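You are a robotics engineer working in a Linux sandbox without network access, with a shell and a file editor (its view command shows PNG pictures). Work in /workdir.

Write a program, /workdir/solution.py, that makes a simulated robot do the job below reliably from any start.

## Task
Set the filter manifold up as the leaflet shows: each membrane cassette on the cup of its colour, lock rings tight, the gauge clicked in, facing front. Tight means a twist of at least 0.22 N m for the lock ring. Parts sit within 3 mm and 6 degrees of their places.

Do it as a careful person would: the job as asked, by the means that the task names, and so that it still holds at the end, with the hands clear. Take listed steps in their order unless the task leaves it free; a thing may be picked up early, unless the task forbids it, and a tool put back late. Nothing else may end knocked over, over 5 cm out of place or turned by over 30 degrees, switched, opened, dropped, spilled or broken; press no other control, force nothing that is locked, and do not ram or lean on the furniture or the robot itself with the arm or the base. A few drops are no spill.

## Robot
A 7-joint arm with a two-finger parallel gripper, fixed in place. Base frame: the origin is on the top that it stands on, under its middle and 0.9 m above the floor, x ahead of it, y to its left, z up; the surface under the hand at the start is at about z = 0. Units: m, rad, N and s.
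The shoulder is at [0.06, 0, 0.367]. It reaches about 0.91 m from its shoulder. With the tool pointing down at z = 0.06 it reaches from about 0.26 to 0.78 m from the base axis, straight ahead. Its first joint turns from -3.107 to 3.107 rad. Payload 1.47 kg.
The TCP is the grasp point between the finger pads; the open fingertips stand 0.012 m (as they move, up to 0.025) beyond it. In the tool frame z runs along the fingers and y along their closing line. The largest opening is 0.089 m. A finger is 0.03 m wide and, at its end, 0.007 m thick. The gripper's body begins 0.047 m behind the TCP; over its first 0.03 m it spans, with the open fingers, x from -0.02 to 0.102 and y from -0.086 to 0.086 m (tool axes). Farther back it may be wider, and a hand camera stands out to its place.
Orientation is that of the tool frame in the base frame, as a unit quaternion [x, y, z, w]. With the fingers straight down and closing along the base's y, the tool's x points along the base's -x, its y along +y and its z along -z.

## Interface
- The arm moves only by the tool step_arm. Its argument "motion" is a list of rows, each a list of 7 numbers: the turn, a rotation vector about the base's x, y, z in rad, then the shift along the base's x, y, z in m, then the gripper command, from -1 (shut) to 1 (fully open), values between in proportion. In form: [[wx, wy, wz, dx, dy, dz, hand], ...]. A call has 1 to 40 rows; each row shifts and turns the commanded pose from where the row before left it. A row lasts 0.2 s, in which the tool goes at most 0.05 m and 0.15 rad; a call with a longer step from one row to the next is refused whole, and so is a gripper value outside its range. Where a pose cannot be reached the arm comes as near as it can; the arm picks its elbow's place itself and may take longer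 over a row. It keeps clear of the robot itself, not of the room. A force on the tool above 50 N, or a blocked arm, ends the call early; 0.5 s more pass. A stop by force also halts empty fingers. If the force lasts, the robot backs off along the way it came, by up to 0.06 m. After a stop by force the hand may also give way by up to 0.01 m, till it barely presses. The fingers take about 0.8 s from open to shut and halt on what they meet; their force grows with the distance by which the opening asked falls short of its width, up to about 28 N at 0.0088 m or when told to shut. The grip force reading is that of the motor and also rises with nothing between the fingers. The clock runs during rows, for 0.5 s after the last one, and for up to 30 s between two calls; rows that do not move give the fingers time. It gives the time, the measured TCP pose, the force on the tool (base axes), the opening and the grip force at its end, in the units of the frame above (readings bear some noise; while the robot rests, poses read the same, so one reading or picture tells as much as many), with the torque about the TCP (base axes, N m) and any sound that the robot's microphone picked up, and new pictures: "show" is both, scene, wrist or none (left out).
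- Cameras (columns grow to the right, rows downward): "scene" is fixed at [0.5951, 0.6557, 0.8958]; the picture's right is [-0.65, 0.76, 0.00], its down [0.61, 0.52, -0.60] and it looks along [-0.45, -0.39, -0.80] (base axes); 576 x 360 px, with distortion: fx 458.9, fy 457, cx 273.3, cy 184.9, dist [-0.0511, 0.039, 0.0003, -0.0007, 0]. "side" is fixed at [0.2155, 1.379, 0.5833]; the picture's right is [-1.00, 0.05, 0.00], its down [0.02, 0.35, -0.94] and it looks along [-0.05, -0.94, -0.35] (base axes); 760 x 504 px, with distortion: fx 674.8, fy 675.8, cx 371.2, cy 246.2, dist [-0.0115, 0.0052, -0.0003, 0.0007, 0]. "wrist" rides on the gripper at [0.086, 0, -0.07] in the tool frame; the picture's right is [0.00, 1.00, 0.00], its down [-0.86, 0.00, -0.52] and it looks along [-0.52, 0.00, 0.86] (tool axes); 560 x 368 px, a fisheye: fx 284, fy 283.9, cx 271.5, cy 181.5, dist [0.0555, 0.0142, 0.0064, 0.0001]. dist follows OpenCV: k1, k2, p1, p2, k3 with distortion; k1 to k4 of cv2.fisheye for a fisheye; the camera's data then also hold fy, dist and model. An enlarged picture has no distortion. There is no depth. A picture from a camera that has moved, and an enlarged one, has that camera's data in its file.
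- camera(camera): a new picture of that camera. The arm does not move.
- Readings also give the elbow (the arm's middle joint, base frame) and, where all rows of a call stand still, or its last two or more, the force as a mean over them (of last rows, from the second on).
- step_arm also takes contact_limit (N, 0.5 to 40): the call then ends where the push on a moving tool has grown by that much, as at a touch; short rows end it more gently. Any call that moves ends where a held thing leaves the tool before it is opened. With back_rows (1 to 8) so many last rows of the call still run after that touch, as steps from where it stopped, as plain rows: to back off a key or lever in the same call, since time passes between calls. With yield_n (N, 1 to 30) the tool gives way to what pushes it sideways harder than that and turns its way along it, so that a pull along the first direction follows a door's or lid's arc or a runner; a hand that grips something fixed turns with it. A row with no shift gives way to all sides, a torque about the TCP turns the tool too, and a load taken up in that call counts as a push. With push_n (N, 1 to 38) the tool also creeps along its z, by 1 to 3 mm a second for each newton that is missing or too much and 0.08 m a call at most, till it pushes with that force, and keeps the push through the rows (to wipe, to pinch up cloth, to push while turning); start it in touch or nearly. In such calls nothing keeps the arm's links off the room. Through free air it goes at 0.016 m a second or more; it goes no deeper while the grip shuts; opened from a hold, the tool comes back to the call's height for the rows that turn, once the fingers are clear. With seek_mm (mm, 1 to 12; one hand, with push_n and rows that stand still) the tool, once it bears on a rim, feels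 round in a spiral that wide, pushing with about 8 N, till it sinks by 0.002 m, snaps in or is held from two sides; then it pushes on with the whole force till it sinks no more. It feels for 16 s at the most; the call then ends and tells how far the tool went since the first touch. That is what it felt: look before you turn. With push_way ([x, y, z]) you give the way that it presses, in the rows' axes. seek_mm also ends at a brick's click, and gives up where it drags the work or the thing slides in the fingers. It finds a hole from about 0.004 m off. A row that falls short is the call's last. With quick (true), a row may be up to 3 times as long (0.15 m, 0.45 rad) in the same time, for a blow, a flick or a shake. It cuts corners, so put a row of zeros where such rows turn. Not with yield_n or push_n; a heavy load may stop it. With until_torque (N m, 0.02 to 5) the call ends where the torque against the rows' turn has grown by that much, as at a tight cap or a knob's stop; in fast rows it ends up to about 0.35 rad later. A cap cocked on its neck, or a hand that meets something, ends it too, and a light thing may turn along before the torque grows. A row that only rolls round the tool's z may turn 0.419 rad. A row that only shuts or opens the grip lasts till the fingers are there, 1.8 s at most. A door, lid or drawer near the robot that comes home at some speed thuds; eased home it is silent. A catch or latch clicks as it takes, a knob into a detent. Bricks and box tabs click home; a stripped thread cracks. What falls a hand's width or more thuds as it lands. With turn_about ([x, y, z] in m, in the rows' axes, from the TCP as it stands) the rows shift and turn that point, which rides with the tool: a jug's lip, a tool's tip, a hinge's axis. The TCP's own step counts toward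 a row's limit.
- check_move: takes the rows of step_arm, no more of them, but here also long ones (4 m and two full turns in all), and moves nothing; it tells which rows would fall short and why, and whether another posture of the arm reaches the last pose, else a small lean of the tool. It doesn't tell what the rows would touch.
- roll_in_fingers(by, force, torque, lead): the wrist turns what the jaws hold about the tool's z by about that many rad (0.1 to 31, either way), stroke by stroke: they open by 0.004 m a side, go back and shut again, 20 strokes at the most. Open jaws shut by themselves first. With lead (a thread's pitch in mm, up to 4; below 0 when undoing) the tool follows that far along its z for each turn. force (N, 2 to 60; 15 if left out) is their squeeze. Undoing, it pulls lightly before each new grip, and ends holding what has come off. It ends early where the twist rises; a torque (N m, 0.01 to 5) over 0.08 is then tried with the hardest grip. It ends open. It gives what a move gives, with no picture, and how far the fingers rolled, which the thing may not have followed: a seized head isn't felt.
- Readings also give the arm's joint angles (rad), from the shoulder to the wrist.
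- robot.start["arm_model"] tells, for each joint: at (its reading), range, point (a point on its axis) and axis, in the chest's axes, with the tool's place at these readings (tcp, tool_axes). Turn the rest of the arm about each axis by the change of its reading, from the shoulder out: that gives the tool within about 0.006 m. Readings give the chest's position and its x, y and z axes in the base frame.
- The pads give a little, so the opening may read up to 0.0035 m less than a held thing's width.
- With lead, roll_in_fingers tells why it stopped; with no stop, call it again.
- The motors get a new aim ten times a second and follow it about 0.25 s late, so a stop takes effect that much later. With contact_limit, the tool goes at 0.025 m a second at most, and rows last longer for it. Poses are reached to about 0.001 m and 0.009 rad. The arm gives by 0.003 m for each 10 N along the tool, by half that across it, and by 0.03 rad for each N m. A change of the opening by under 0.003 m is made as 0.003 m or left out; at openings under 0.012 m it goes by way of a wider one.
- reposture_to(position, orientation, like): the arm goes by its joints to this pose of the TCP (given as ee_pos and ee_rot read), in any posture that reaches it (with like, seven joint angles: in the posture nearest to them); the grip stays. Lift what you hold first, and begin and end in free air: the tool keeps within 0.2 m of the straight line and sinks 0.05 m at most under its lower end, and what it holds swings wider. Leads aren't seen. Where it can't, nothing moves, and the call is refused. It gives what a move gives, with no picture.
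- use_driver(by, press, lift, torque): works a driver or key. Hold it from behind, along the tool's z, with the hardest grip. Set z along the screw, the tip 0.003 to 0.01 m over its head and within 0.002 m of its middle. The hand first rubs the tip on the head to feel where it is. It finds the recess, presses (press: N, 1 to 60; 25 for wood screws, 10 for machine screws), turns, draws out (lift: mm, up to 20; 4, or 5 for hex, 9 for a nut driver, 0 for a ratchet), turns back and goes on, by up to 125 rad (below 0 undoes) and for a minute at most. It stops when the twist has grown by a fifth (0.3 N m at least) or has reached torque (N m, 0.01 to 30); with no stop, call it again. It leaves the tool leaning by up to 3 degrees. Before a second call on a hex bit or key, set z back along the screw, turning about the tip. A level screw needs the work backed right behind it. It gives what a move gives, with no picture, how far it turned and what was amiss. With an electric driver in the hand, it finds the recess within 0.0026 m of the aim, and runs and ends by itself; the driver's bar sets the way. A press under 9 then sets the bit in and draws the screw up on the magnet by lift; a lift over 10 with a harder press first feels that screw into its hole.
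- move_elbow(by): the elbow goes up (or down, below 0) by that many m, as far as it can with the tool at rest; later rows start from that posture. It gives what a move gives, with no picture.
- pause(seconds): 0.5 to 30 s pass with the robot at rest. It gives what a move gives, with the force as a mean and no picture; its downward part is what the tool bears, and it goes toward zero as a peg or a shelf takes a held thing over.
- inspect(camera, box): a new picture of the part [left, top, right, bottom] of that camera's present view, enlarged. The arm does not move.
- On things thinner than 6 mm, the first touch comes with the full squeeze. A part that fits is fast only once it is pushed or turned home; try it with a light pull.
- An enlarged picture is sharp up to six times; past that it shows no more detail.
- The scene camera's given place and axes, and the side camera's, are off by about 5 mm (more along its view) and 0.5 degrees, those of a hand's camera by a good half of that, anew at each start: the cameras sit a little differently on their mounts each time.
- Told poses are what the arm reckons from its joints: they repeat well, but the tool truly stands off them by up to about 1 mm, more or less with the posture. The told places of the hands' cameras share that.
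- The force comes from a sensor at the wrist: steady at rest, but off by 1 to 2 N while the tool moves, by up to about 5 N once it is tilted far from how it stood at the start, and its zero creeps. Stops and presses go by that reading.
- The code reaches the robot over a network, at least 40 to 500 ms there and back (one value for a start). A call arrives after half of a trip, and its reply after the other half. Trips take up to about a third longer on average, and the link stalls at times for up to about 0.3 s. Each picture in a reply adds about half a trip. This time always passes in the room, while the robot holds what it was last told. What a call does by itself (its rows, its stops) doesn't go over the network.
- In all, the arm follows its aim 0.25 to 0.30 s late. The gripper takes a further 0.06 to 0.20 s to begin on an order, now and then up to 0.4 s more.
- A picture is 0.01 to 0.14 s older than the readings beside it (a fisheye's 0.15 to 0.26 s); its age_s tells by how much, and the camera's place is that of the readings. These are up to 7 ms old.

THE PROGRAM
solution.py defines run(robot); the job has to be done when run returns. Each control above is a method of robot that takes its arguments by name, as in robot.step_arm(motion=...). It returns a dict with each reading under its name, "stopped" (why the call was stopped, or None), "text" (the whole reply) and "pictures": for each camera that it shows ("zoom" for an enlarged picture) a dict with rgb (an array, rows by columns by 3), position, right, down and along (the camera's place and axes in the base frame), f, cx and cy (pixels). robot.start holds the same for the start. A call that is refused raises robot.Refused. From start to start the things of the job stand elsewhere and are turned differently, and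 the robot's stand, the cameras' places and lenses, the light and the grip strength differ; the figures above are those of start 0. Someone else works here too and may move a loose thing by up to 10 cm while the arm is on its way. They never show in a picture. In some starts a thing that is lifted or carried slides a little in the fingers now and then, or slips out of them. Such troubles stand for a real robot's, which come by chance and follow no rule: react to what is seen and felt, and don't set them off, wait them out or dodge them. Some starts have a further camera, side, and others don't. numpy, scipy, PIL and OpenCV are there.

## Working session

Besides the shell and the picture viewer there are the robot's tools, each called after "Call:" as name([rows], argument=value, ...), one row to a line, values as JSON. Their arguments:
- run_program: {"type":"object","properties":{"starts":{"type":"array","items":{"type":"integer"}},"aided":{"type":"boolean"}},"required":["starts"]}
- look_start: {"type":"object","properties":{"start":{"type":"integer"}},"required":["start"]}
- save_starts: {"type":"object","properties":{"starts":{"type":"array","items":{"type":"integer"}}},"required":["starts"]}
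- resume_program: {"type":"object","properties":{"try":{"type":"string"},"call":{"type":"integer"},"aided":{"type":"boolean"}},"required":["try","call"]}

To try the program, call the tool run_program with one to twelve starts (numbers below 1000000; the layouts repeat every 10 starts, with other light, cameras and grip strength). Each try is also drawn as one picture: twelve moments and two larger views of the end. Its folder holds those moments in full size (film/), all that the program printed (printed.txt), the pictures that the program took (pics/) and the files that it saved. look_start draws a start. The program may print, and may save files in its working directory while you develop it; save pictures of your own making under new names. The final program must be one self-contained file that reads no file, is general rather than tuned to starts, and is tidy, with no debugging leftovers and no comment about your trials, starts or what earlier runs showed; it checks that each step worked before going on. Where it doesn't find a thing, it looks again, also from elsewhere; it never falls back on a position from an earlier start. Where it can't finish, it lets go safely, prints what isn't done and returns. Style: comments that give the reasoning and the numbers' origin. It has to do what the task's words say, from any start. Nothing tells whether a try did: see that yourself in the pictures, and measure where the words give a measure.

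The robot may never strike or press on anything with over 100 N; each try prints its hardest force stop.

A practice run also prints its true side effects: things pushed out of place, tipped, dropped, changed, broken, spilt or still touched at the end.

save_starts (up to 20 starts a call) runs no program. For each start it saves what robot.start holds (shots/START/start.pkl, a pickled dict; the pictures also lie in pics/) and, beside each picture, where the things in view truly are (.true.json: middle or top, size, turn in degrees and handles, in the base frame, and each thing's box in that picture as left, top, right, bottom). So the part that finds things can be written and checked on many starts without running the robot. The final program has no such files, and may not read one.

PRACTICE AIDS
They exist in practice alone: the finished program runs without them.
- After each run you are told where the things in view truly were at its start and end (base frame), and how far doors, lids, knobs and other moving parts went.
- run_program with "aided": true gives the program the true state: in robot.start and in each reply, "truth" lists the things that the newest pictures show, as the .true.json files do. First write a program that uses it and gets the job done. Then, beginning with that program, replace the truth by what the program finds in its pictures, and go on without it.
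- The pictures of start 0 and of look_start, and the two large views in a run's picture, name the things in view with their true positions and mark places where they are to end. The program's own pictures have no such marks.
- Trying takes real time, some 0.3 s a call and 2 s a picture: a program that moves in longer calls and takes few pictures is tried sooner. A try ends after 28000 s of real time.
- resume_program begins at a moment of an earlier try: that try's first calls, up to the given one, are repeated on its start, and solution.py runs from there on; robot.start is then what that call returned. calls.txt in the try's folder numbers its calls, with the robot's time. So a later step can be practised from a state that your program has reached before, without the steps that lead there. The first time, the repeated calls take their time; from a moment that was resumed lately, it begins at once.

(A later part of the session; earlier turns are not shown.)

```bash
    def survey(self):
        """Find the leaflets, the manifold and the parts, which stand upright to begin with."""
        self.arm.move(shifted(self.arm.tool, max(SWEEP_HEIGHT + 0.02 - self.arm.tool[2, 3], 0) * UP), step=0.04)
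        views = self.find_seats()
        self.take_stock(views, busy_spots(clutter(views)), [], fallen=False)
        if self.sought():
            views = self.sweep(17)
            self.take_stock(views, busy_spots(clutter(views)), [], fallen=False)
        self.background = clutter(views)
        places = [part.frame[:3, 3] for part in self.bench.loose]
        self.bench.bare = bare_spots(self.background, places + [seat.frame[:3, 3] for seat in self.bench.seats])
        for place in places:
            self.background[np.linalg.norm(MAP - place, axis=-1) < 0.05] = 0.15

    def sought(self):
        """The kinds of which a part is missing, the plainest to see first, as they rule out their places."""
        return [kind for kind in (CASSETTE, RING, SUPPORT, GAUGE, FUNNEL) if self.bench.missing(kind)]

    def circle(self, place):
        """Wide pictures of a place on the bench from four sides."""
        self.arm.grip(FULL_OPENING)
        views, place = [], place * [1, 1, 0]
        while len(views) < 4 and self.face(RING_SHAPE, pose(place=place), place + 0.03 * UP, views):
            views.append(self.eye.wide())
        return views

    def search(self, near):
        """Look for missing parts where the bench has changed, and ever further round the place of the trouble.

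        A part may have been moved by 0.1 m, and one that has fallen may have rolled anywhere.
        """
        manifold, views, rejected = self.bench.seats[1].frame[:3, 3], [], []
        for look, where, centre, reach in ((self.circle, near, near, 0.14), (self.sweep, 6, near, 0.3),
                                           (self.circle, manifold, manifold, 0.24), (self.sweep, -11, near, 2.0)):
            if self.sought():
                views += look(where)
                cells = clutter(views)
                around = np.linalg.norm((MAP - centre)[..., :2], axis=-1) < reach
                changes = np.where(around, cells, np.minimum(cells, cells - self.background + 0.2))
                self.take_stock(views, busy_spots(changes), rejected, fallen=True)
            if where is manifold:
                for kind in self.sought():
                    for seat in self.bench.seats_for(kind):
                        if self.bench.missing(kind) and kind not in seat.stack:
                            self.look_on(seat, kind)

    def take_stock(self, views, spots, rejected, fallen):
        """Look for missing parts at some spots of the views, leaving out the places that have been `rejected`."""
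        for kind in self.sought():
            for rank, frame in enumerate(self.candidates(views, kind, spots, rejected, fallen)):
                if self.bench.missing(kind) and self.vacant(kind, frame, rejected):
                    part = self.confirm(kind, frame, fallen, askew=fallen and rank < 2)
                    if part:
                        self.bench.add(part)
                    else:
                        rejected.append(Part(kind, frame, ""))

    def vacant(self, kind, frame, rejected):
        middle = carry(frame, [kind.middle])[0]
        taken = self.bench.loose + [part for part in rejected if part.kind is kind]
        return (all(solid.distance(middle) > -MM for solid in self.bench.things() + STAND[:2])
                and all(np.linalg.norm((part.middle - middle)[:2]) > 0.015 for part in taken))

    def candidates(self, views, kind, spots, rejected, fallen):
        def suits(frame):
            share = 0.08 if kind is CASSETTE else 0.4  # at a rough pose the thin coloured rim is mostly missed
            return (self.vacant(kind, frame, rejected)
                    and shade(views, kind.shape, frame, kind.skin, share) in self.bench.shades_sought(kind))

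        holes, most = self.bench.holes, self.bench.missing(kind) + 3
        if kind is GAUGE and not fallen:  # it stands next to the supports
            spots = [2 * a - b for a, b in permutations(holes, 2) if np.linalg.norm(a - b) < 0.07] or spots
        found = scan(views, kind.rough, kind.middle, kind.standing + kind.lying * fallen, spots, suits, most)
        if fallen and kind.in_rack:
            found += scan(views, kind.rough, kind.middle, kind.lying, [h + RACK_HEIGHT * UP for h in holes], suits, 2)
        return foremost(found, most)

    def confirm(self, kind, frame, fallen, askew):
        """Look closely at what may be a part, from a second side if in doubt; returns it if it is one."""
        views, middle = [], carry(frame, [kind.middle])[0]
        others = self.bench.shapes(middle)
        while len(views) < 2 and self.face(kind.shape, frame, middle, views):
            views.append(self.eye.close(middle, kind.size + (0.02 if fallen else 0.012)))
            fits = [locate(views, kind, frame, 6, others, np.radians(range(-16, 17, 8)))]
            if len(views) == 1 and (fallen or kind is GAUGE or fits[0][1] < 1.25 * kind.clarity):
                continue
            if fallen:
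                fits.append(locate_fallen(views, kind, middle, others))
            if askew and max(quality for _, quality in fits) < 1.2 * kind.clarity:
                fits.append(locate_askew(views, kind, middle, others))
            found, quality = likeliest(views, kind, fits, others)
            part = described(views, kind, found)
            if quality > kind.clarity and part.shade in self.bench.shades_sought(kind):
                return part
        return None

    def look_on(self, seat, kind, in_view=False):
        """Look for a part on a seat from up to three sides; returns it, or None if it isn't there.

        One that sits right is noted on the seat's stack, any other among the loose parts.
        """
        wanted = seat.fitted(kind)
        middle = carry(wanted, [kind.middle])[0]
        views, others = [], self.bench.shapes(middle)
        for _ in range(3):
            seat.stack.append(kind)  # till more is known, the arm keeps clear of it
            if in_view and not views or self.face(kind.shape, wanted, middle, views):
                views.append(self.eye.close(middle, kind.size + (0.02 if views else 0.008)))
            seat.stack.pop()
            found, quality = locate_seated(views, kind, wanted, others) if views else (wanted, 0)
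            part = described(views, kind, found)
            if quality > 0.85 * kind.clarity and seat.takes(part):
                seat.stack.append(kind)
                return part
        if len(views) < 2:
            return None
        found, quality = likeliest(views, kind, [(found, quality), locate_askew(views, kind, middle, others)], others)
        part = described(views, kind, found)
        if quality < 0.85 * kind.clarity or part.shade not in self.bench.shades_sought(kind):
            return None
        if seat.takes(part):
            seat.stack.append(kind)
        else:
            self.bench.add(part)
        return part

    def audit(self, near):
        """Make sure that the seats round a place of trouble are still there, with their parts on them."""
        for seat in self.bench.seats:
            if (np.linalg.norm((seat.middle - near)[:2]) < 0.12 and not seat.fast
                    and self.face(seat.shape, seat.frame, seat.middle, [])):
                view, others = self.eye.close(seat.middle, seat.size + 0.008), self.bench.shapes(seat.middle, seat.frame)
                if all(locate_seat(view, seat, shape, others)[1] < SEAT_CLARITY for shape in (seat.shape, seat.shape[:1])):
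                    self.find_seats()
                while seat.stack and not self.look_on(seat, seat.stack.pop(), in_view=True):
                    continue
'''
s=s.replace('''hasn't been found yet
''','''hasn't been found yet
SEAT_CLARITY = 0.35  # as a part's clarity, but the held part and its shadow cover some of a seat
''')
open(f,'w').write(s)
E
python /tmp/ed.py
cat > src/k_job.py <<'E'


# ---------------------------------------------------------------------------------------------
# Picking, putting and tightening.
# ---------------------------------------------------------------------------------------------
TOUCH = 7.0  # N; the force reading wanders by 2 N while the tool moves
TIGHT = 0.36  # N m; well over the 0.22 asked for, as readings scatter, and under the 0.5 that the pads pass on
PATIENCE = 10  # troubles in a row


@dataclass(eq=False)
class Held:
    part: Part
    hold: Hold
    grasp: np.ndarray


class Job:
    def __init__(self, robot):
        self.bench = Bench()
        self.arm = Arm(robot)
        self.eye = Eye(self.arm, self.bench)
        self.scout = Scout(self.arm, self.eye, self.bench)
        self.planner = Planner(self.arm, self.eye, self.bench)
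        self.held = None
        self.way_out = []  # tool poses that lead from where the hand works back into free air

    def travel(self, joints, tool):
        """Go to the hover posture for a tool pose."""
        balls = hand_balls(self.arm.opening)
        if self.held:
            balls = np.r_[balls, as_balls(carry(np.linalg.inv(self.held.grasp), self.held.part.kind.corners))]
        arrived = self.arm.travel(joints, balls, self.bench.solids(), CLEAR_HEIGHT)
        if not arrived:
            self.planner.refused.append(tool)
        return arrived

    def go_in(self, tools, step=4 * MM):
        """From the hover down to the last pose, feeling for contact; returns how far short it stopped."""
        self.way_out = [tools[-2], tools[0]]
        if self.arm.move(tools[-2], step=5 * MM, contact_limit=TOUCH):
            self.arm.move(tools[-1], step=step, contact_limit=TOUCH)
        return self.arm.tool[2, 3] - tools[-1][2, 3]

    def go_out(self):
        while self.way_out:
            if self.arm.tool[2, 3] < self.way_out[0][2, 3] - MM:
                feeling = dict(contact_limit=20) if self.held and len(self.way_out) > 1 else {}
                if not self.arm.move(self.way_out[0], step=8 * MM, **feeling) and feeling:
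                    self.ease()
                    self.let_go()
                    raise Failed("the part is caught")
            del self.way_out[0]

    def ease(self):
        """Take the load off the arm, which would spring by 3 mm for each 10 N when the fingers open."""
        self.arm.move(shifted(self.arm.aim, (self.arm.tool - self.arm.aim)[2, 3] * UP))

    def squeeze(self, hold):
        self.arm.grip(hold.width * MM - SQUEEZE)
        if abs(self.arm.width - hold.width * MM) > 4 * MM:  # the pads give by up to 3.5 mm
            self.arm.grip(hold.width * MM + 2 * FINGER_GAP)
            raise Failed("the fingers did not close on the part")

    def let_go(self):
        hold, self.held, self.arm.holding = self.held.hold, None, None
        self.arm.grip(hold.width * MM + 2 * RELEASE_GAP)

    def measure_part(self, part):
        """Measure a loose part from the hover; returns the change of its pose, or None if it isn't there."""
        view = self.eye.close(part.middle, part.kind.size + 0.012)
        others = self.bench.shapes(part.middle, part.frame)
        frame, quality = locate([view], part.kind, part.frame, 9, others, np.radians([0, -8, 8]))
        if quality < 0.65 * part.kind.clarity:
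            return None
        change, part.frame = frame @ np.linalg.inv(part.frame), frame
        return change

    def measure_grasp(self):
        kind, grasp = self.held.part.kind, self.held.grasp
        view = self.eye.close(carry(self.arm.tool @ np.linalg.inv(grasp), [kind.middle])[0], kind.size + 0.02)
        frame, quality = locate_held(view, kind, view.tool @ np.linalg.inv(grasp))
        if quality > 0.5 * kind.clarity:
            self.held.grasp = np.linalg.inv(frame) @ view.tool

    def measure_seat(self, seat):
        """Measure a seat from the posture in which the arm will serve it, so that the arm's own error cancels."""
        view = self.eye.close(seat.middle, seat.size + 0.008)
        others = self.bench.shapes(seat.middle, seat.frame)
        if self.held:
            others.append((self.held.part.kind.shape, view.tool @ np.linalg.inv(self.held.grasp)))
        frame, quality = locate_seat(view, seat, seat.shape, others)
        if quality > SEAT_CLARITY:
            seat.frame = frame
        return quality > SEAT_CLARITY

    def pick(self, part, goal):
        """Take a part in a grasp that also serves at the goal; False if there is no such grasp."""
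        for _ in range(8):
            plan = self.planner.transfer(part, part_stop(part), goal)
            if not plan:
                return False
            hold, grasp, leg = plan
            self.arm.grip(hold.width * MM + 2 * FINGER_GAP)
            if not self.travel(leg.joints, leg.tools[-1]):
                continue
            change = self.measure_part(part)
            if change is None:
                self.planner.refused.append(leg.tools[-1])
                self.bench.loose.remove(part)
                raise Failed("the part is not seen where it was")
            tools = change @ leg.tools
            if np.abs(tools - leg.tools)[-1, :3, 3].max() > 3 * MM:
                continue
            if not self.arm.reaches(tools[2:]):
                self.planner.refused.append(leg.tools[-1])
                continue
            self.bench.loose.remove(part)
            if self.go_in(tools) > 2 * MM:
                self.planner.refused.append(leg.tools[-1])
                raise Failed("the fingers met something on the way to the part")
            self.squeeze(hold)
            self.held, self.arm.holding = Held(part, hold, grasp), self.arm.width
            self.go_out()
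            self.measure_grasp()
            return True
        raise Failed("the part could not be reached")

    def bring(self, stop):
        """Carry the held part over a stop; returns the way in and the part's pose there, or None if there is no way."""
        for _ in range(8):
            leg = self.planner.leg(self.held.part, self.held.hold, self.held.grasp, stop)
            if not leg:
                break
            if not self.travel(leg.joints, leg.tools[-1]):
                continue
            self.measure_grasp()
            frame = leg.frame
            if stop.seat:
                if not self.measure_seat(stop.seat):
                    self.planner.refused.append(leg.tools[-1])
                    raise Failed("the seat is not seen where it was")
                frame = pose(frame[:3, :3], stop.seat.place_of(self.held.part.kind.release)[:3, 3])
            tools = way_in(frame @ self.held.grasp, stop.rise)
            if np.abs((tools - leg.tools)[-1] * [1, 1, 1, 20]).max() > 0.07:  # 4 degrees or 3.5 mm: plan anew
                continue
            if self.arm.reaches(tools[2:]):
                return tools, frame
            self.planner.refused.append(leg.tools[-1])
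        return None

    def park(self, stops):
        """Put the held part down at the first of some stops that takes it."""
        for stop in stops:
            way = self.bring(stop)
            if way and self.go_in(way[0]) < 4 * MM:
                self.bench.add(Part(self.held.part.kind, way[1], self.held.part.shade))
                self.let_go()
                return self.go_out()
            self.go_out()
        raise Failed("no place was found to put the part down")

    def fetch(self, kind, seat):
        """Get a part for this seat into the hand, putting it down and taking it anew if no one grasp will do.

        The outermost go first, which makes room for those beside the stand.
        """
        goal = seat_stop(kind, seat)
        for _ in range(4):
            parts = [p for p in self.bench.loose if p.kind is kind and (kind is not CASSETTE or p.shade == seat.name)]
            if not parts:
                raise Failed("the part has not been found")
            parts.sort(key=lambda part: (part.frame[2, 3] < 0.04, -np.linalg.norm(part.middle - SHOULDER)))
            if any(self.pick(part, goal) for part in parts):
                return
            ways = ((part, stop) for part in parts for stop in self.planner.parkings(part))
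            stop = next((stop for part, stop in ways if self.pick(part, stop)), None)
            if not stop:
                break
            self.park([stop, *self.planner.parkings(self.held.part)])
        raise Failed("no grasp was found that brings the part to its seat")

    def insert(self, seat):
        """Lower the held part onto its seat and let go."""
        kind = self.held.part.kind
        for _ in range(3):
            way = self.bring(seat_stop(kind, seat))
            if not way:
                raise Failed("the part can't be brought to its seat as it is held")
            tools, self.arm.heard = way[0], ""
            tools[-1, 2, 3] -= 1.2 * MM  # to be sure of reaching the seat despite the errors in height
            if self.go_in(tools, 3 * MM) > 1.7 * MM:  # it may stand on a chamfer, which guides it under a firmer push
                self.arm.move(shifted(tools[-1], -2 * MM * UP), step=2 * MM, contact_limit=2 * TOUCH)
            if self.arm.tool[2, 3] - tools[-1, 2, 3] < 4.2 * MM:
                if kind is GAUGE:
                    seat.fast = self.press(tools[-1], 24)
                self.ease()
                self.let_go()
                return self.go_out()
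            self.go_out()
        raise Failed("the part would not go onto its seat")

    def press(self, tool, force):
        """Push the gauge on till it is heard to click.  That takes up to 20 N, under which the arm gives by 6 mm."""
        if "snap" not in self.arm.heard:
            self.arm.move(shifted(tool, -force * 0.4 * MM * UP), step=1.5 * MM, contact_limit=force)
        return "snap" in self.arm.heard

    def reach_over(self, seat, tips, width, lengths):
        """Hover over a seat for an upright stroke (see Planner.stroke); returns its way in and its angle."""
        self.arm.grip(width * MM + 2 * FINGER_GAP)
        for _ in range(8):
            plan = self.planner.stroke(seat, tips, width, lengths)
            if not plan:
                break
            (start, angle, joints), before = plan, seat.frame
            sweep = start @ pose(turn(2, np.linspace(0, angle, 4)))
            if self.travel(joints, start) and self.arm.reaches(sweep) and self.measure_seat(seat):
                start = shifted(start, (seat.frame - before)[:3, 3])
                return [shifted(start, height * UP) for height in (HOVER, 0.02, 0)], angle
            self.planner.refused.append(start)
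        raise Failed("the hand found no way down onto the seat")

    def press_home(self, seat):
        """Push on the gauge's top with shut fingers, for when it slid between the pads instead of clicking in."""
        tools, _ = self.reach_over(seat, GAUGE.seat + 2 * GAUGE.middle[2] / MM, 0, [0])
        self.arm.grip(0)
        self.arm.heard = ""
        self.go_in(tools)
        heard = self.press(tools[-1], 32)
        self.go_out()
        gauge = self.scout.look_on(seat, seat.stack.pop(), in_view=True)
        # It stands 1.4 mm higher before it clicks, so a silent one counts only if it is seen to be down.
        seat.fast = GAUGE in seat.stack and (heard or (gauge.frame - seat.fitted(GAUGE))[2, 3] < 0.7 * MM)

    def tighten(self, seat):
        """Screw a lock ring down and nip it up.

        The pads take what will be its top 7 mm, which keeps the palm 2 mm above the funnel.
        """
        hold = RING.holds[0]
        tools, angle = self.reach_over(seat, RING.seat + 24, hold.width, [12, 9, 6, 4, 2])
        if self.go_in(tools) > 2 * MM:
            raise Failed("the fingers met something on the way to the ring")
        try:
            twist = self.screw(tools[-1], angle)
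        finally:
            self.arm.grip(hold.width * MM + 2 * RELEASE_GAP)
            self.way_out = [shifted(self.arm.aim, HOVER * UP)]
        self.go_out()
        ring = self.scout.look_on(seat, seat.stack.pop(), in_view=True)
        seat.fast = RING in seat.stack and twist > 0.27 and (ring.frame - seat.place_of(RING.seat))[2, 3] < 2 * MM

    def screw(self, start, angle):
        """Turn a ring clockwise in strokes; returns the greatest twist that it was felt to bear.

        The thread takes 19 rad at 0.03 N m; then the twist rises by 0.8 N m a rad.  So the ring is run down
        till the twist rises, and then turned in steps that add 0.06 N m each.  The reading chatters, so three
        of them are averaged.  If it no longer rises, the pads are slipping.
        """
        def turned():
            return (0.3 - rotation_vector(self.arm.aim[:3, :3] @ start[:3, :3].T)[2]) % (2 * np.pi) - 0.3

        def turn_to(goal, **limits):  # by way of the middle, so that the way round is never in doubt
            return self.arm.move(*start @ pose(turn(2, [(turned() + goal) / 2, goal])), **limits)

        hold, twists, greatest = RING.holds[0], None, 0.0
        for _ in range(int(28 / angle) + 2):
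            self.arm.rest()
            zero = self.arm.state["ft_torque"][2]
            self.squeeze(hold)
            while turned() < angle - 0.08:
                if twists is None:
                    twists = None if turn_to(angle, step_angle=0.11, until_torque=0.15) else [0.0, 0.0]
                    continue
                self.arm.move(start @ pose(turn(2, turned() + 0.08)))
                twists.append(self.arm.state["ft_torque"][2] - zero)
                greatest = max(greatest, np.mean(twists[-3:]))
                if greatest > TIGHT or len(twists) > 25:
                    return greatest
                if len(twists) > 8 and np.mean(twists[-5:]) < 0.1:  # it was only a rough spot
                    twists = None
            self.arm.grip(hold.width * MM + 2 * RELEASE_GAP)
            turn_to(0, step_angle=0.4)
        return greatest

    def fit(self, kind, seat):
        """Do one step of the leaflet, or what is left of it."""
        if kind not in seat.stack:
            self.fetch(kind, seat)
            self.insert(seat)
            self.scout.look_on(seat, kind, in_view=True)
            if kind not in seat.stack:
                seat.fast = False
                raise Failed("the part does not sit right")
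        if kind in (RING, GAUGE) and not seat.fast:
            (self.tighten if kind is RING else self.press_home)(seat)
            if not seat.fast:
                raise Failed("the part is not fast")

    def regain(self, place, kind, seat):
        """After a trouble at a place in some step: get clear, free the hand and find out how things stand."""
        self.go_out()
        if self.held:
            self.park(self.planner.parkings(self.held.part))
        if self.bench.missing(kind) and kind not in seat.stack and np.linalg.norm((place - seat.middle)[:2]) < 0.06:
            self.scout.look_on(seat, kind)
        self.scout.audit(place)
        self.scout.search(place)

    def work(self):
        """Take the leaflet's steps in their order, each time the first that isn't done."""
        self.scout.survey()
        troubles, place = 0, None
        while self.bench.steps_left():
            kind, seat = self.bench.steps_left()[0]
            try:
                if place is not None:
                    self.regain(place, kind, seat)
                    place = None
                else:
                    self.fit(kind, seat)
                    troubles, self.planner.refused = 0, []
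            except Failed as trouble:
                print(f"{kind.name} ({seat.name}): {trouble}")
                troubles += 1
                if place is None or isinstance(trouble, Slipped):
                    place = self.arm.tool[:3, 3]
                if isinstance(trouble, Slipped):
                    self.let_go()
                if troubles > PATIENCE:
                    raise Failed("too many troubles in a row") from trouble

    def leave(self):
        """Get the hand clear.  A part that is still in it is lowered till it touches something, and let go."""
        if self.held:
            here = self.arm.aim
            self.arm.holding = None
            self.arm.move(shifted(here, -here[2, 3] * UP), step=4 * MM, contact_limit=TOUCH)
            self.let_go()
            self.way_out = self.way_out or [here]
        self.go_out()
        raised = shifted(self.arm.aim, 0.05 * UP)
        if self.arm.reaches([raised]):
            self.arm.move(raised, contact_limit=2 * TOUCH)


def run(robot):
    job = Job(robot)
    try:
        job.work()
    except (Failed, robot.Refused) as trouble:
        left = ", ".join(f"{kind.name} ({seat.name})" for kind, seat in job.bench.steps_left())
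        print(f"Stopped: {trouble}.  Not done: {left or 'the whole job'}.")
    else:
        print("The manifold is set up.")
    job.leave()
E
python - <<'E'
import sys; sys.path.insert(0,'/workdir/dev'); from sub import sub
w='/workdir/dev/wrap.py'
s=open(w).read()
s=s[:s.index("_trace(Eye, 'calibrate'")]+'''_trace(Eye, 'calibrate', lambda s, a, r: f'{len(a[0])} mount {s.mount[:3, 3] * 1000} {rotation_vector(s.mount[:3, :3]) * 1000} places {(r * 1000).round(1).tolist()}')
_trace(Scout, 'sweep', lambda s, a, r: len(r))
_trace(Scout, 'circle', lambda s, a, r: f'{a[0] * 1000} views {[v.no for v in r]}')
_trace(Scout, 'candidates', lambda s, a, r: f'{a[1].name} spots {len(a[2])} {[(carry(f, [a[1].middle])[0] * 1000).round().tolist() + [round(np.degrees(angle_between(f[:3, 2], UP)))] for f in r]}')
_trace(Scout, 'take_stock', lambda s, a, r: f'missing {[s.bench.missing(k) for k in ORDER]} leaflets {len(s.bench.leaflets)}')
def _part(r): return f'{r.kind.name} {r.shade} mid {r.middle * 1000} tilt {np.degrees(angle_between(r.frame[:3, 2], UP)):.1f} {_true(r.frame, r.kind.shape)}' if r else None
_trace(Scout, 'confirm', lambda s, a, r: _part(r))
_trace(Scout, 'look_on', lambda s, a, r: f'{a[0].name} {a[1].name} sits {a[1] in a[0].stack} {_part(r)} local {(np.linalg.inv(a[0].frame) @ r.frame)[:3, 3] * 1000 if r else 0}')
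_trace(Planner, 'transfer', lambda s, a, r: f'{a[0].kind.name} ' + (f'lean {np.degrees(angle_between(-r[1][:3, 2], UP)):.0f} width {r[0].width} cost {r[2].cost:.1f}' if r else 'NONE') + (' seat' if a[2].seat else f' park {a[2].frames[0, :3, 3] * 1000}'))
_trace(Planner, 'stroke', lambda s, a, r: f'{np.degrees(r[1]):.0f}' if r else 'NONE')
_trace(Job, 'go_in', lambda s, a, r: f"short {r * 1000:.1f} F {s.arm.state['wrist_force']} miss {(s.arm.tool - a[0][-1])[:2, 3] * 1000}")
_trace(Job, 'squeeze', lambda s, a, r: f"w {s.arm.width} F {s.arm.state['wrist_force']}")
_trace(Job, 'press', lambda s, a, r: f"{r} sunk {(a[0] - s.arm.tool)[2, 3] * 1000:.1f} F {s.arm.state['wrist_force']}")
_trace(Job, 'travel', lambda s, a, r: f"{r} dev {np.abs(s.arm.joints - a[0]).max():.2f}")
_screw = Job.screw
def _screw2(s, start, angle):
    _G['tq'] = []
    try: r = _screw(s, start, angle); return r
    finally: log('screw', locals().get('r'), ' '.join(_G.pop('tq')))
Job.screw = _screw2
_print = print
def print(*a, **k):
    if k.get('file') is None: log('PRINT', *a)
    _print(*a, **k)
_run = run
def run(robot):
    _G['job'] = None
    try: (globals().get('experiment') or _run)(_Proxy(robot))
    except Exception: log(traceback.format_exc()); _print(traceback.format_exc()[-200:])
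    finally: pickle.dump(_FITS, open('fits.pkl', 'wb')); log('cpu', time.process_time())
def _state(job):
    b = job.bench
    return dict(call=_G['n'], mount=job.eye.mount, drifts=job.eye.drifts[-20:], leaflets=[(s.frame, s.half, s.margin) for s in b.leaflets],
                seats=[(s.name, s.frame, [k.name for k in s.stack], s.fast) for s in b.seats], loose=[(p.kind.name, p.frame, p.shade) for p in b.loose],
                places=b.places, holes=b.holes, bare=b.bare, clutter=np.float16(job.scout.background), joints=job.arm.joints, opening=job.arm.opening,
                held=job.held and (job.held.part.kind.name, job.held.part.frame, job.held.part.shade, job.held.part.kind.holds.index(job.held.hold), job.held.grasp),
                lens={k: v for k, v in job.eye.lens.items() if k != 'rgb'}, refused=job.planner.refused, way_out=job.way_out, aim=job.arm.aim)
def _load(job, S):
    b, K = job.bench, {k.name: k for k in ORDER}
    job.eye.mount[:] = S['mount']; job.eye.drifts = list(S['drifts']); b.leaflets[:] = [Solid(*s) for s in S['leaflets']]
    b.seats = [Seat(n, f, [K[k] for k in st], fast) for n, f, st, fast in S['seats']]; b.loose = [Part(K[k], f, s) for k, f, s in S['loose']]
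    b.places, b.holes, b.bare, job.scout.background = list(S['places']), list(S['holes']), S['bare'], np.float64(S['clutter'])
    job.way_out = list(S['way_out']); job.arm.aim = S['aim']; job.arm.opening = S['opening']; b.update()
    if S['held']:
        k, f, s, h, g = S['held']; job.held = Held(Part(K[k], f, s), K[k].holds[h], g); job.arm.holding = job.arm.width
_fit = Job.fit
def _fit2(s, kind, seat):
    _G['job'] = s; log('=== fit', kind.name, seat.name); pickle.dump(_state(s), open(f"s{_G['n']:04d}.pkl", 'wb')); return _fit(s, kind, seat)
Job.fit = _fit2
_regain = Job.regain
def _regain2(s, place, kind, seat):
    log('=== regain', place * 1000); pickle.dump(dict(_state(s), place=place), open(f"r{_G['n']:04d}.pkl", 'wb')); return _regain(s, place, kind, seat)
Job.regain = _regain2
_travel = Job.travel
def _travel2(s, joints, tool):
    r = _travel(s, joints, tool)
    if not r: pickle.dump(dict(_state(s), goal=joints), open(f"noway{_G['n']:04d}.pkl", 'wb'))
    return r
Job.travel = _travel2
def _resume(robot, path):
    """Carry on from a saved state (with resume_program at that state's call)."""
    S = pickle.load(open(path, 'rb'))
    def survey(scout):
        job = _G['job']; _load(job, S)
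        if 'place' in S: job.regain(S['place'], *job.bench.steps_left()[0])
    Scout.survey = survey; _run(robot)
_init = Job.__init__
def _init2(s, robot): _init(s, robot); _G['job'] = s
Job.__init__ = _init2
'''
s=s.replace("if r.get('truth'): _G['last'] = r['truth']","""if r.get('truth'): _G['last'] = r['truth']; _moved(r['truth'])
            if 'tq' in _G and name == 'step_arm': _G['tq'].append(f"{np.sum(k['motion'], 0)[2]:.2f}:{r['ft_torque'][2]:.2f}" + ('!' if r['stopped'] else ''))""")
s=s.replace("class _Proxy:","""def _moved(T):
    \"\"\"Logs things that are found at a new place (or tilt) while they aren't near the hand.\"\"\"
    job = _G['job']; tcp = job.arm.tool[:3, 3] if job else np.zeros(3)
    for t in T:
        c = np.array(t['centre']); seen = _G['truth'].setdefault(t['name'], [])
        if job and job.held and np.linalg.norm(c - tcp) < .07 and t['name'].endswith(job.held.part.kind.name): continue
        if not any(np.linalg.norm(c - o) < .003 for o in seen):
            if _G['n'] > 60: log('   TRUTH', t['name'], c * 1000, 'tilt', t.get('tilt'), 'yaw', t.get('yaw'))
            seen.append(c)
class _Proxy:""")
s=s.replace("_G.get('cpu', 600)","_G.get('cpu', 1200)").replace("_G.get('calls', 1100)","_G.get('calls', 1800)")
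s=s.replace("    if who[-1] != 'calibrate':","    if who[-1] not in ('calibrate', 'locate_held') and who[0] not in ('locate_held', 'locate_askew', 'locate_fallen') and who[0] != '<listcomp>' and who[-1] != '<listcomp>':")
s=s.replace("def _trace(cls","""def _logged(name):
    f = globals()[name]
    def g(views, kind, *a):
        t = time.process_time(); r = f(views, kind, *a); V = views if isinstance(views, list) else [views]
        extra = f'moved {(r[0] - a[0])[:3, 3] * 1000}' if name == 'locate_held' else f'at {r[0][:3, 3] * 1000}'
        log('  ', name, [getattr(v, 'no', 0) for v in V], f'q {r[1]:.2f}', extra, f'tilt {np.degrees(angle_between(r[0][:3, 2], UP)):.1f}', _true(r[0], kind.shape), f'({time.process_time() - t:.0f}s)'); return r
    globals()[name] = g
for _n in ('locate_held', 'locate_fallen', 'locate_askew'): _logged(_n)
def _trace(cls""")
open(w,'w').write(s)
E
dev/build.sh dev; awk 'length>120{print FILENAME": "FNR}' src/*.py; ls runs | tail -15; ls runs/030_start25 | grep -v '^v' 
```

```text
src/f_parts.py: 18
src/g_survey.py: 59
src/j_scout.py: 53
src/j_scout.py: 68
src/j_scout.py: 226
src/j_scout.py: 227
030_start21
030_start22
030_start23
030_start24
030_start25
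030_start26
030_start27
030_start28
030_start29
031_start24
032_start24
033_start22
033_start24
033_start25
033_start28
calls.txt
film
film.png
fits.pkl
log.txt
pics
printed.txt
s0135.pkl
s0168.pkl
s0194.pkl
s0220.pkl
s0245.pkl
s0271.pkl
s0295.pkl
s0327.pkl
s0358.pkl
solution.py
```

Call:
run_program(starts=[30,36], aided=true)

```text
start 30: the program ran to its end; ended at 2198 s after 1163 calls; force stops 0; side effects: none; picture: runs/034_start30/film.png
truly, at the start (base frame, m): filter manifold middle [0.26, 0.082, 0.038], turned -92.0 degrees; filter support middle [0.133, -0.146, 0.023], turned -107.0 degrees; blue membrane cassette middle [0.113, 0.269, 0.006], turned -69.0 degrees; filter funnel middle [0.233, 0.321, 0.038], turned -81.0 degrees; filter support middle [0.115, -0.203, 0.023], turned -107.0 degrees; yellow membrane cassette middle [0.088, 0.449, 0.006], turned -60.0 degrees; filter funnel middle [0.295, 0.318, 0.038], turned -108.0 degrees; filter support middle [0.098, -0.26, 0.023], turned -107.0 degrees; red membrane cassette middle [0.163, 0.292, 0.006], turned -80.0 degrees; filter funnel middle [0.164, 0.486, 0.038], turned -94.0 degrees; lock ring middle [0.227, -0.141, 0.016], turned -69.0 degrees; lock ring middle [0.326, -0.179, 0.016], turned -124.0 degrees; lock ring middle [0.233, -0.27, 0.016], turned -58.0 degrees; vacuum gauge middle [0.08, -0.318, 0.04], turned -107.0 degrees; filter manifold leaflet middle [0.506, 0.166, 0.133], turned -108.0 degrees
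truly, at the end (base frame, m): filter manifold middle [0.261, 0.081, 0.038], turned -92.0 degrees; filter support middle [0.257, -0.019, 0.066], turned -46.0 degrees; blue membrane cassette middle [0.263, 0.161, 0.084], turned -172.0 degrees; filter funnel middle [0.257, -0.019, 0.121], turned -140.0 degrees; yellow membrane cassette middle [0.26, 0.071, 0.084], turned -120.0 degrees; filter funnel middle [0.26, 0.07, 0.121], turned -169.0 degrees; red membrane cassette middle [0.257, -0.019, 0.084], turned -22.0 degrees; filter funnel middle [0.263, 0.16, 0.121], turned -106.0 degrees; lock ring middle [0.26, 0.071, 0.084], turned -15.0 degrees; lock ring middle [0.315, -0.256, 0.016], turned 127.0 degrees; lock ring middle [0.263, 0.161, 0.084], turned -176.0 degrees; vacuum gauge middle [0.08, -0.318, 0.04], turned -107.0 degrees; stem holder middle [0.107, -0.232, 0.01], turned -107.0 degrees
cassette (yellow): the fingers did not close on the part
lock ring (blue): the seat is not seen where it was
lock ring (yellow): the seat is not seen where it was
lock ring (yellow): the seat is not seen where it was
lock ring (yellow): the part slipped out of the fingers
lock ring (yellow): the part is not fast
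ls', 1800): raise RuntimeError('practice limit')
                                                                                     ^^^^^^^^^^^^^^^^^^^^^^^^^^^^^^^^^^^^
RuntimeError: practice limit

start 36: the program ran to its end; ended at 2553 s after 1462 calls; force stops 0; side effects: none; picture: runs/034_start36/film.png
truly, at the start (base frame, m): filter manifold middle [0.232, 0.087, 0.038], turned -97.0 degrees; filter support middle [0.108, -0.162, 0.023], turned -114.0 degrees; blue membrane cassette middle [0.196, 0.378, 0.006], turned -78.0 degrees; filter funnel middle [0.243, 0.307, 0.038], turned -98.0 degrees; filter support middle [0.084, -0.217, 0.023], turned -114.0 degrees; yellow membrane cassette middle [0.256, 0.434, 0.006], turned -104.0 degrees; filter funnel middle [0.361, 0.415, 0.038], turned -92.0 degrees; filter support middle [0.06, -0.272, 0.023], turned -114.0 degrees; red membrane cassette middle [0.097, 0.258, 0.006], turned -119.0 degrees; filter funnel middle [0.226, 0.501, 0.038], turned -79.0 degrees; lock ring middle [0.376, -0.169, 0.016], turned -65.0 degrees; lock ring middle [0.214, -0.18, 0.016], turned -74.0 degrees; lock ring middle [0.223, -0.315, 0.016], turned -99.0 degrees; vacuum gauge middle [0.036, -0.327, 0.04], turned -114.0 degrees; ball pot middle [0.207, 0.632, 0.018], turned -82.0 degrees; lock nut middle [0.31, 0.68, 0.011], turned -90.0 degrees
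truly, at the end (base frame, m): filter manifold middle [0.231, 0.085, 0.038], turned -98.0 degrees; blue membrane cassette middle [0.242, 0.164, 0.084], turned -95.0 degrees; filter funnel middle [0.218, -0.014, 0.121], turned -74.0 degrees; filter support middle [0.23, 0.075, 0.066], turned 105.0 degrees; yellow membrane cassette middle [0.23, 0.075, 0.084], turned 82.0 degrees; filter funnel middle [0.23, 0.075, 0.121], turned -152.0 degrees; filter support middle [0.241, 0.164, 0.066], turned 73.0 degrees; red membrane cassette middle [0.218, -0.014, 0.084], turned -121.0 degrees; filter funnel middle [0.242, 0.164, 0.121], turned -85.0 degrees; lock ring middle [0.242, 0.164, 0.084], turned 9.0 degrees; lock ring middle [0.23, 0.075, 0.084], turned -125.0 degrees; lock ring middle [0.218, -0.014, 0.084], turned -93.0 degrees; vacuum gauge middle [0.211, -0.066, 0.074], turned -97.0 degrees; stem holder middle [0.072, -0.247, 0.01], turned -113.0 degrees; filter manifold leaflet middle [0.482, 0.124, 0.133], turned -76.0 degrees
support (yellow): the fingers met something on the way to the part
lock ring (yellow): the seat is not seen where it was
lock ring (yellow): the seat is not seen where it was
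lock ring (yellow): the part slipped out of the fingers
lock ring (yellow): the seat is not seen where it was
lock ring (yellow): the part slipped out of the fingers
lock ring (red): the part slipped out of the fingers
lock ring (red): the seat is not seen where it was
lock ring (red): the seat is not seen where it was
gauge (port): the part would not go onto its seat
gauge (port): the part can't be brought to its seat as it is held
The manifold is set up.
```

```bash
cd /workdir; grep -n "=== fit lock" runs/034_start36/log.txt | head -1; awk '/=== fit lock/{f=1} f' runs/034_start36/log.txt | grep -v "TRUTH\|travel True\|squeeze" | cut -c1-230 | head -120
```

```text
282:[647 1123s] === fit lock ring blue
[647 1123s] === fit lock ring blue
[647 1123s] transfer lock ring lean 15 width 52 cost 0.3 seat (6s)
[654 1140s]    fit measure_part/locate [155] q 0.87 at [ 375.8 -169.1    0. ] tilt 0.1 lock ring err [-0.2 -0.1 -0.5] truetilt 0
[657 1146s] go_in short -0.6 F [0.6, -0.4, 0.0] miss [0.6 0.1] (0s)
[662 1152s]    locate_held [156] q 0.74 moved [-0.7  1.   1.5] tilt 0.3 lock ring err [0.5 0.1 0.8] truetilt 0 (1s)
[668 1161s]    locate_held [157] q 0.78 moved [-0.  -0.   0.1] tilt 0.4 lock ring err [-0.1 -0.5  1. ] truetilt 0 (1s)
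[669 1161s]    fit measure_seat/locate_seat [158] q 0.39 at [242.1 166.7   0.5] tilt 0.0 
[672 1172s]    step_arm stop: stopped in row 32: the force on the tool changed by as much  heard None F [0.4, -0.1, 0.1] z 0.1146
[672 1172s] go_in short 1.3 F [0.4, -0.1, 0.1] miss [-0.5  0.1] (0s)
[678 1179s]    fit look_on/locate_seated [159] q 0.86 at [242.  166.6  75. ] tilt 0.1 lock ring err [ 0.  -0.3  0.5] truetilt 0
[678 1179s] look_on blue lock ring sits True lock ring light mid [242.  166.7  90.5] tilt 0.1 lock ring err [ 0.  -0.3  0.5] truetilt 0 local [ 0.1 -0.1 74.5] (0s)
[679 1181s] stroke 180 (2s)
[683 1187s]    fit measure_seat/locate_seat [160] q 0.34 at [243.5 166.5   0.5] tilt 0.0 
[683 1187s] stroke 135 (2s)
[687 1193s]    fit measure_seat/locate_seat [161] q 0.25 at [243.  166.    0.5] tilt 0.0 
[687 1193s] stroke 135 (1s)
[691 1197s]    fit measure_seat/locate_seat [162] q 0.30 at [242.8 166.6   0.5] tilt 0.0 
[691 1197s] stroke 180 (1s)
[698 1208s]    fit measure_seat/locate_seat [163] q 0.32 at [242.2 166.3   0.5] tilt 0.0 
[698 1208s] stroke 180 (0s)
[702 1211s]    fit measure_seat/locate_seat [164] q 0.33 at [242.  166.7   0.4] tilt 0.0 
[702 1211s] stroke 135 (0s)
[706 1214s]    fit measure_seat/locate_seat [165] q 0.44 at [242.2 166.5   0.3] tilt 0.0 
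[708 1220s] go_in short 0.2 F [0.8, -0.1, 0.0] miss [ 0.4 -0.1] (0s)
[751 1311s]    step_arm stop: stopped in row 3: the torque grew by the amount asked; the c heard None F [-0.9, 2.0, -0.2] z 0.1156
[758 1317s] screw 0.5033333333333334 0.00:-0.03 -2.36:0.03 0.00:-0.03 2.36:-0.03 0.00:-0.05 -2.36:0.00 0.00:-0.03 2.36:-0.02 0.00:-0.03 -2.36:0.01 0.00:-0.02 2.36:-0.02 0.00:-0.02 -2.36:-0.06 0.00:-0.03 2.36:-0.03 0.00:-0.03 -2.36
[762 1322s]    fit look_on/locate_seated [166] q 0.87 at [242.2 166.8  69. ] tilt 0.2 lock ring err [ 0.3 -0.1  0.5] truetilt 0
[762 1322s] look_on blue lock ring sits True lock ring light mid [242.3 166.9  84.5] tilt 0.2 lock ring err [ 0.3 -0.1  0.5] truetilt 0 local [-0.3  0.  68.7] (0s)
[762 1322s] === fit lock ring yellow
[762 1322s] transfer lock ring lean 0 width 52 cost 0.3 seat (9s)
[771 1347s]    fit measure_part/locate [167] q 0.80 at [ 223.2 -315.1    0.3] tilt 0.1 lock ring err [ 0.2 -0.  -0.2] truetilt 0
[774 1353s] go_in short 0.7 F [0.4, 0.3, 0.0] miss [ 0.1 -0. ] (0s)
[779 1359s]    locate_held [168] q 0.65 moved [ 0.4  0.4 -0.1] tilt 0.2 lock ring err [0.5 0.1 0.3] truetilt 0 (1s)
[782 1365s] REFUSED reposture_to it found no way there; nothing moved
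[785 1370s] REFUSED reposture_to it found no way there; nothing moved
[785 1370s] travel False dev 2.34 (3s)
[788 1375s] REFUSED reposture_to it found no way there; nothing moved
[794 1382s]    locate_held [169] q 0.64 moved [ 0.   0.  -0.1] tilt 0.1 lock ring err [-0.1 -0.2  0.8] truetilt 0 (1s)
[795 1382s]    fit measure_seat/locate_seat [170] q 0.31 at [230.9  76.1   0.1] tilt 0.0 
[795 1382s] PRINT lock ring (yellow): the seat is not seen where it was
[795 1382s] === regain [231.6  76.8 222.8]
[800 1394s] REFUSED reposture_to it found no way there; nothing moved
[803 1395s] REFUSED reposture_to it found no way there; nothing moved
[811 1407s]    locate_held [171] q 0.80 moved [ 0.   0.1 -0.2] tilt 0.3 lock ring err [-0.7  0.   0.8] truetilt 1 (1s)
[814 1413s] go_in short 0.9 F [0.5, 0.4, -0.6] miss [-0.2  0.3] (0s)
[821 1424s]    fit <genexpr>/locate_seat [172] q 0.37 at [230.5  76.3   0.1] tilt 0.0 
[822 1424s]    fit look_on/locate_seated [173] q 0.62 at [230.9  76.4  84.3] tilt 0.1 funnel err [-0.1  0.5  0.8] truetilt 0
[822 1424s] look_on yellow funnel sits True funnel light mid [230.9  76.5 121.8] tilt 0.1 funnel err [-0.1  0.5  0.8] truetilt 0 local [ 0.6 -0.  84.3] (1s)
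[825 1429s]    fit <genexpr>/locate_seat [174] q 0.49 at [220.3 -11.5   0.2] tilt 0.0 
[826 1429s]    fit look_on/locate_seated [175] q 0.69 at [219.9 -11.5  82.1] tilt 0.3 funnel err [-1.3  0.5 -1.4] truetilt 0
[826 1429s] look_on red funnel sits True funnel light mid [219.7 -11.5 119.6] tilt 0.3 funnel err [-1.3  0.5 -1.4] truetilt 0 local [-1.1  0.9 81.8] (0s)
[826 1429s] === fit lock ring yellow
[826 1429s] transfer lock ring lean 15 width 52 cost 0.2 seat (8s)
[831 1444s]    fit measure_part/locate [176] q 0.75 at [ 370.8 -330.     0.2] tilt 0.2 lock ring err [-0.2  0.1 -0.3] truetilt 0
[834 1450s] go_in short 0.3 F [0.7, 0.2, -0.1] miss [-0.   0.1] (0s)
[839 1456s]    locate_held [177] q 0.81 moved [-0.   0.6 -0.2] tilt 0.2 lock ring err [ 0.2  0.1 -0.3] truetilt 0 (1s)
[843 1463s] REFUSED reposture_to it found no way there; nothing moved
[848 1471s]    locate_held [178] q 0.86 moved [-0.  -0.  -0.2] tilt 0.3 lock ring err [-0.6 -0.9 -0. ] truetilt 0 (1s)
[849 1471s]    fit measure_seat/locate_seat [179] q 0.32 at [230.3  75.5   0.1] tilt 0.0 
[849 1471s] PRINT lock ring (yellow): the seat is not seen where it was
[849 1471s] === regain [231.7  76.4 223.6]
[852 1475s] REFUSED reposture_to it found no way there; nothing moved
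[859 1487s]    locate_held [180] q 0.84 moved [ 0.3  0.2 -3.6] tilt 0.4 lock ring err [ 0.3 -0.4  0.4] truetilt 0 (1s)
[863 1490s]    locate_held [181] q 0.83 moved [-0.   0.1 -0. ] tilt 0.1 lock ring err [ 1.  -0.5  0.2] truetilt 0 (1s)
[866 1496s] go_in short 0.3 F [0.4, 0.1, -0.5] miss [0.9 0.4] (0s)
[873 1506s]    fit <genexpr>/locate_seat [182] q 0.35 at [231.4  75.7   0.1] tilt 0.0 
[873 1506s]    fit <genexpr>/locate_seat [182] q 0.37 at [231.7  76.9   0. ] tilt 0.0 
[874 1506s]    fit look_on/locate_seated [183] q 0.68 at [231.1  76.2  82.4] tilt 0.2 funnel err [ 0.1  0.3 -1.1] truetilt 0
[874 1506s] look_on yellow funnel sits True funnel light mid [231.1  76.3 119.9] tilt 0.2 funnel err [ 0.1  0.3 -1.1] truetilt 0 local [ 0.9  0.2 82.3] (0s)
[877 1512s]    fit <genexpr>/locate_seat [184] q 0.46 at [220.6 -11.4   0.2] tilt 0.0 
[878 1512s]    fit look_on/locate_seated [185] q 0.68 at [220.  -11.6  82. ] tilt 0.4 funnel err [-1.3  0.5 -1.5] truetilt 0
[878 1512s] look_on red funnel sits True funnel light mid [219.7 -11.5 119.5] tilt 0.4 funnel err [-1.3  0.5 -1.5] truetilt 0 local [-1.1  0.9 81.6] (0s)
[878 1512s] === fit lock ring yellow
[878 1512s] transfer lock ring lean 15 width 52 cost 0.2 seat (8s)
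[883 1527s]    fit measure_part/locate [186] q 0.85 at [ 390.1 -369.9    0.1] tilt 0.1 lock ring err [ 0.1  0.2 -0.4] truetilt 0
[886 1533s] go_in short 0.2 F [0.4, 0.0, 0.2] miss [-0.2 -0.5] (0s)
[891 1539s]    locate_held [187] q 0.84 moved [-0.   0.7  0.7] tilt 0.3 lock ring err [0.1 0.7 0.4] truetilt 0 (1s)
[893 1543s]    step_arm stop: stopped in row 4: the held thing left the tool; the commande heard thud F [0.6, -0.4, 0.6] z 0.1996
[893 1543s] PRINT lock ring (yellow): the part slipped out of the fingers
[894 1544s] === regain [ 368.4 -344.2  199.6]
[907 1562s] circle [ 368.4 -344.2  199.6] views [188, 189, 190, 191] (1s)
[907 1562s] candidates lock ring spots 69 [[289.0, -296.0, 16.0, 180], [287.0, -296.0, 16.0, 0], [290.0, -288.0, 26.0, 90], [297.0, -305.0, 26.0, 90]] (12s)
[910 1578s]    fit confirm/locate [192] q 0.77 at [ 288.8 -296.4   30.7] tilt 179.7 lock ring err [ 0.7 -0.5 -0.8] truetilt 180
[913 1583s]    fit confirm/locate [192, 193] q 0.68 at [ 288.7 -296.3   30.8] tilt 179.7 lock ring err [ 0.6 -0.4 -0.7] truetilt 180
[913 1583s]    locate_fallen [192, 193] q 0.68 at [ 288.7 -296.3   30.8] tilt 179.7 lock ring err [ 0.6 -0.4 -0.7] truetilt 180 (2s)
[913 1583s] confirm lock ring grey mid [ 288.6 -296.4   15.3] tilt 179.7 lock ring err [ 0.6 -0.4 -0.7] truetilt 180 (4s)
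[913 1583s] take_stock missing [0, 0, 0, 0, 0] leaflets 1 (15s)
[913 1583s] === fit lock ring yellow
[913 1583s] transfer lock ring NONE seat (4s)
[913 1583s] transfer lock ring lean 15 width 52 cost 0.1 seat (12s)
[917 1606s]    fit measure_part/locate [194] q 0.87 at [ 214.3 -179.7    0.2] tilt 0.1 lock ring err [ 0.3  0.3 -0.3] truetilt 0
[920 1612s] go_in short -0.1 F [0.3, -0.2, 0.4] miss [-0.2 -0.6] (0s)
[925 1618s]    locate_held [195] q 0.82 moved [-0.2  0.7  0.8] tilt 0.2 lock ring err [0.5 0.4 0.4] truetilt 0 (1s)
[929 1624s] REFUSED reposture_to it found no way there; nothing moved
[936 1632s]    locate_held [196] q 0.82 moved [-0.  -0.1 -0.1] tilt 0.2 lock ring err [-0.9 -0.   0.9] truetilt 0 (1s)
[937 1632s]    fit measure_seat/locate_seat [197] q 0.30 at [230.5  75.3   0.1] tilt 0.0 
[937 1632s] PRINT lock ring (yellow): the seat is not seen where it was
[937 1632s] === regain [230.4  77.7 222.4]
[943 1646s]    locate_held [198] q 0.87 moved [ 0.9  1.  -1.6] tilt 0.3 lock ring err [-0.7  0.3  0.8] truetilt 1 (1s)
[946 1652s] go_in short 1.0 F [0.7, -0.1, -0.6] miss [-0.9  0.6] (0s)
[953 1662s]    fit <genexpr>/locate_seat [199] q 0.36 at [230.4  76.3   0.1] tilt 0.0 
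[954 1662s]    fit look_on/locate_seated [200] q 0.63 at [230.9  76.5  84.2] tilt 0.2 funnel err [-0.1  0.5  0.7] truetilt 0
[954 1662s] look_on yellow funnel sits True funnel light mid [230.9  76.5 121.7] tilt 0.2 funnel err [-0.1  0.5  0.7] truetilt 0 local [ 0.6 -0.  84.2] (0s)
[957 1667s]    fit <genexpr>/locate_seat [201] q 0.47 at [220.5 -11.4   0.2] tilt 0.0 
[958 1667s]    fit look_on/locate_seated [202] q 0.68 at [220.  -11.5  82. ] tilt 0.4 funnel err [-1.2  0.5 -1.5] truetilt 0
[958 1667s] look_on red funnel sits True funnel light mid [219.8 -11.5 119.5] tilt 0.4 funnel err [-1.2  0.5 -1.5] truetilt 0 local [-1.1  1.  81.7] (0s)
[958 1667s] === fit lock ring yellow
[958 1667s] transfer lock ring lean 15 width 52 cost 0.3 seat (7s)
[963 1681s]    fit measure_part/locate [203] q 0.87 at [ 29.3 450.2   0.1] tilt 0.0 lock ring err [-0.7 -0.8 -0.4] truetilt 0
[966 1686s] go_in short 0.7 F [0.3, 0.2, 0.0] miss [ 0.  -0.4] (0s)
[969 1691s]    step_arm stop: stopped in row 8: the held thing left the tool; the commande heard None F [0.5, -0.1, -0.1] z 0.1175
[969 1691s] PRINT lock ring (yellow): the part slipped out of the fingers
[970 1692s] === regain [ 30.6 442.7 117.5]
[984 1711s] circle [ 30.6 442.7 117.5] views [204, 205, 206, 207] (1s)
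[984 1711s] candidates lock ring spots 47 [[-19.0, 456.0, 16.0, 0], [-257.0, 142.0, 26.0, 90], [-21.0, 456.0, 16.0, 180], [-257.0, 138.0, 26.0, 90]] (8s)
[987 1724s]    fit confirm/locate [208] q 0.85 at [-19.5 455.9  -0. ] tilt 0.1 lock ring err [ 0.5 -0.1 -0.5] truetilt 0
[991 1731s]    fit confirm/locate [208, 209] q 0.61 at [-20.1 456.2   0.1] tilt 0.2 lock ring err [-0.2  0.2 -0.4] truetilt 0
[991 1731s]    locate_fallen [208, 209] q 0.61 at [-20.1 456.2   0.1] tilt 0.2 lock ring err [-0.2  0.2 -0.4] truetilt 0 (2s)
[991 1731s] confirm lock ring grey mid [-20.2 456.2  15.6] tilt 0.2 lock ring err [-0.2  0.2 -0.4] truetilt 0 (3s)
[991 1731s] take_stock missing [0, 0, 0, 0, 0] leaflets 1 (11s)
```

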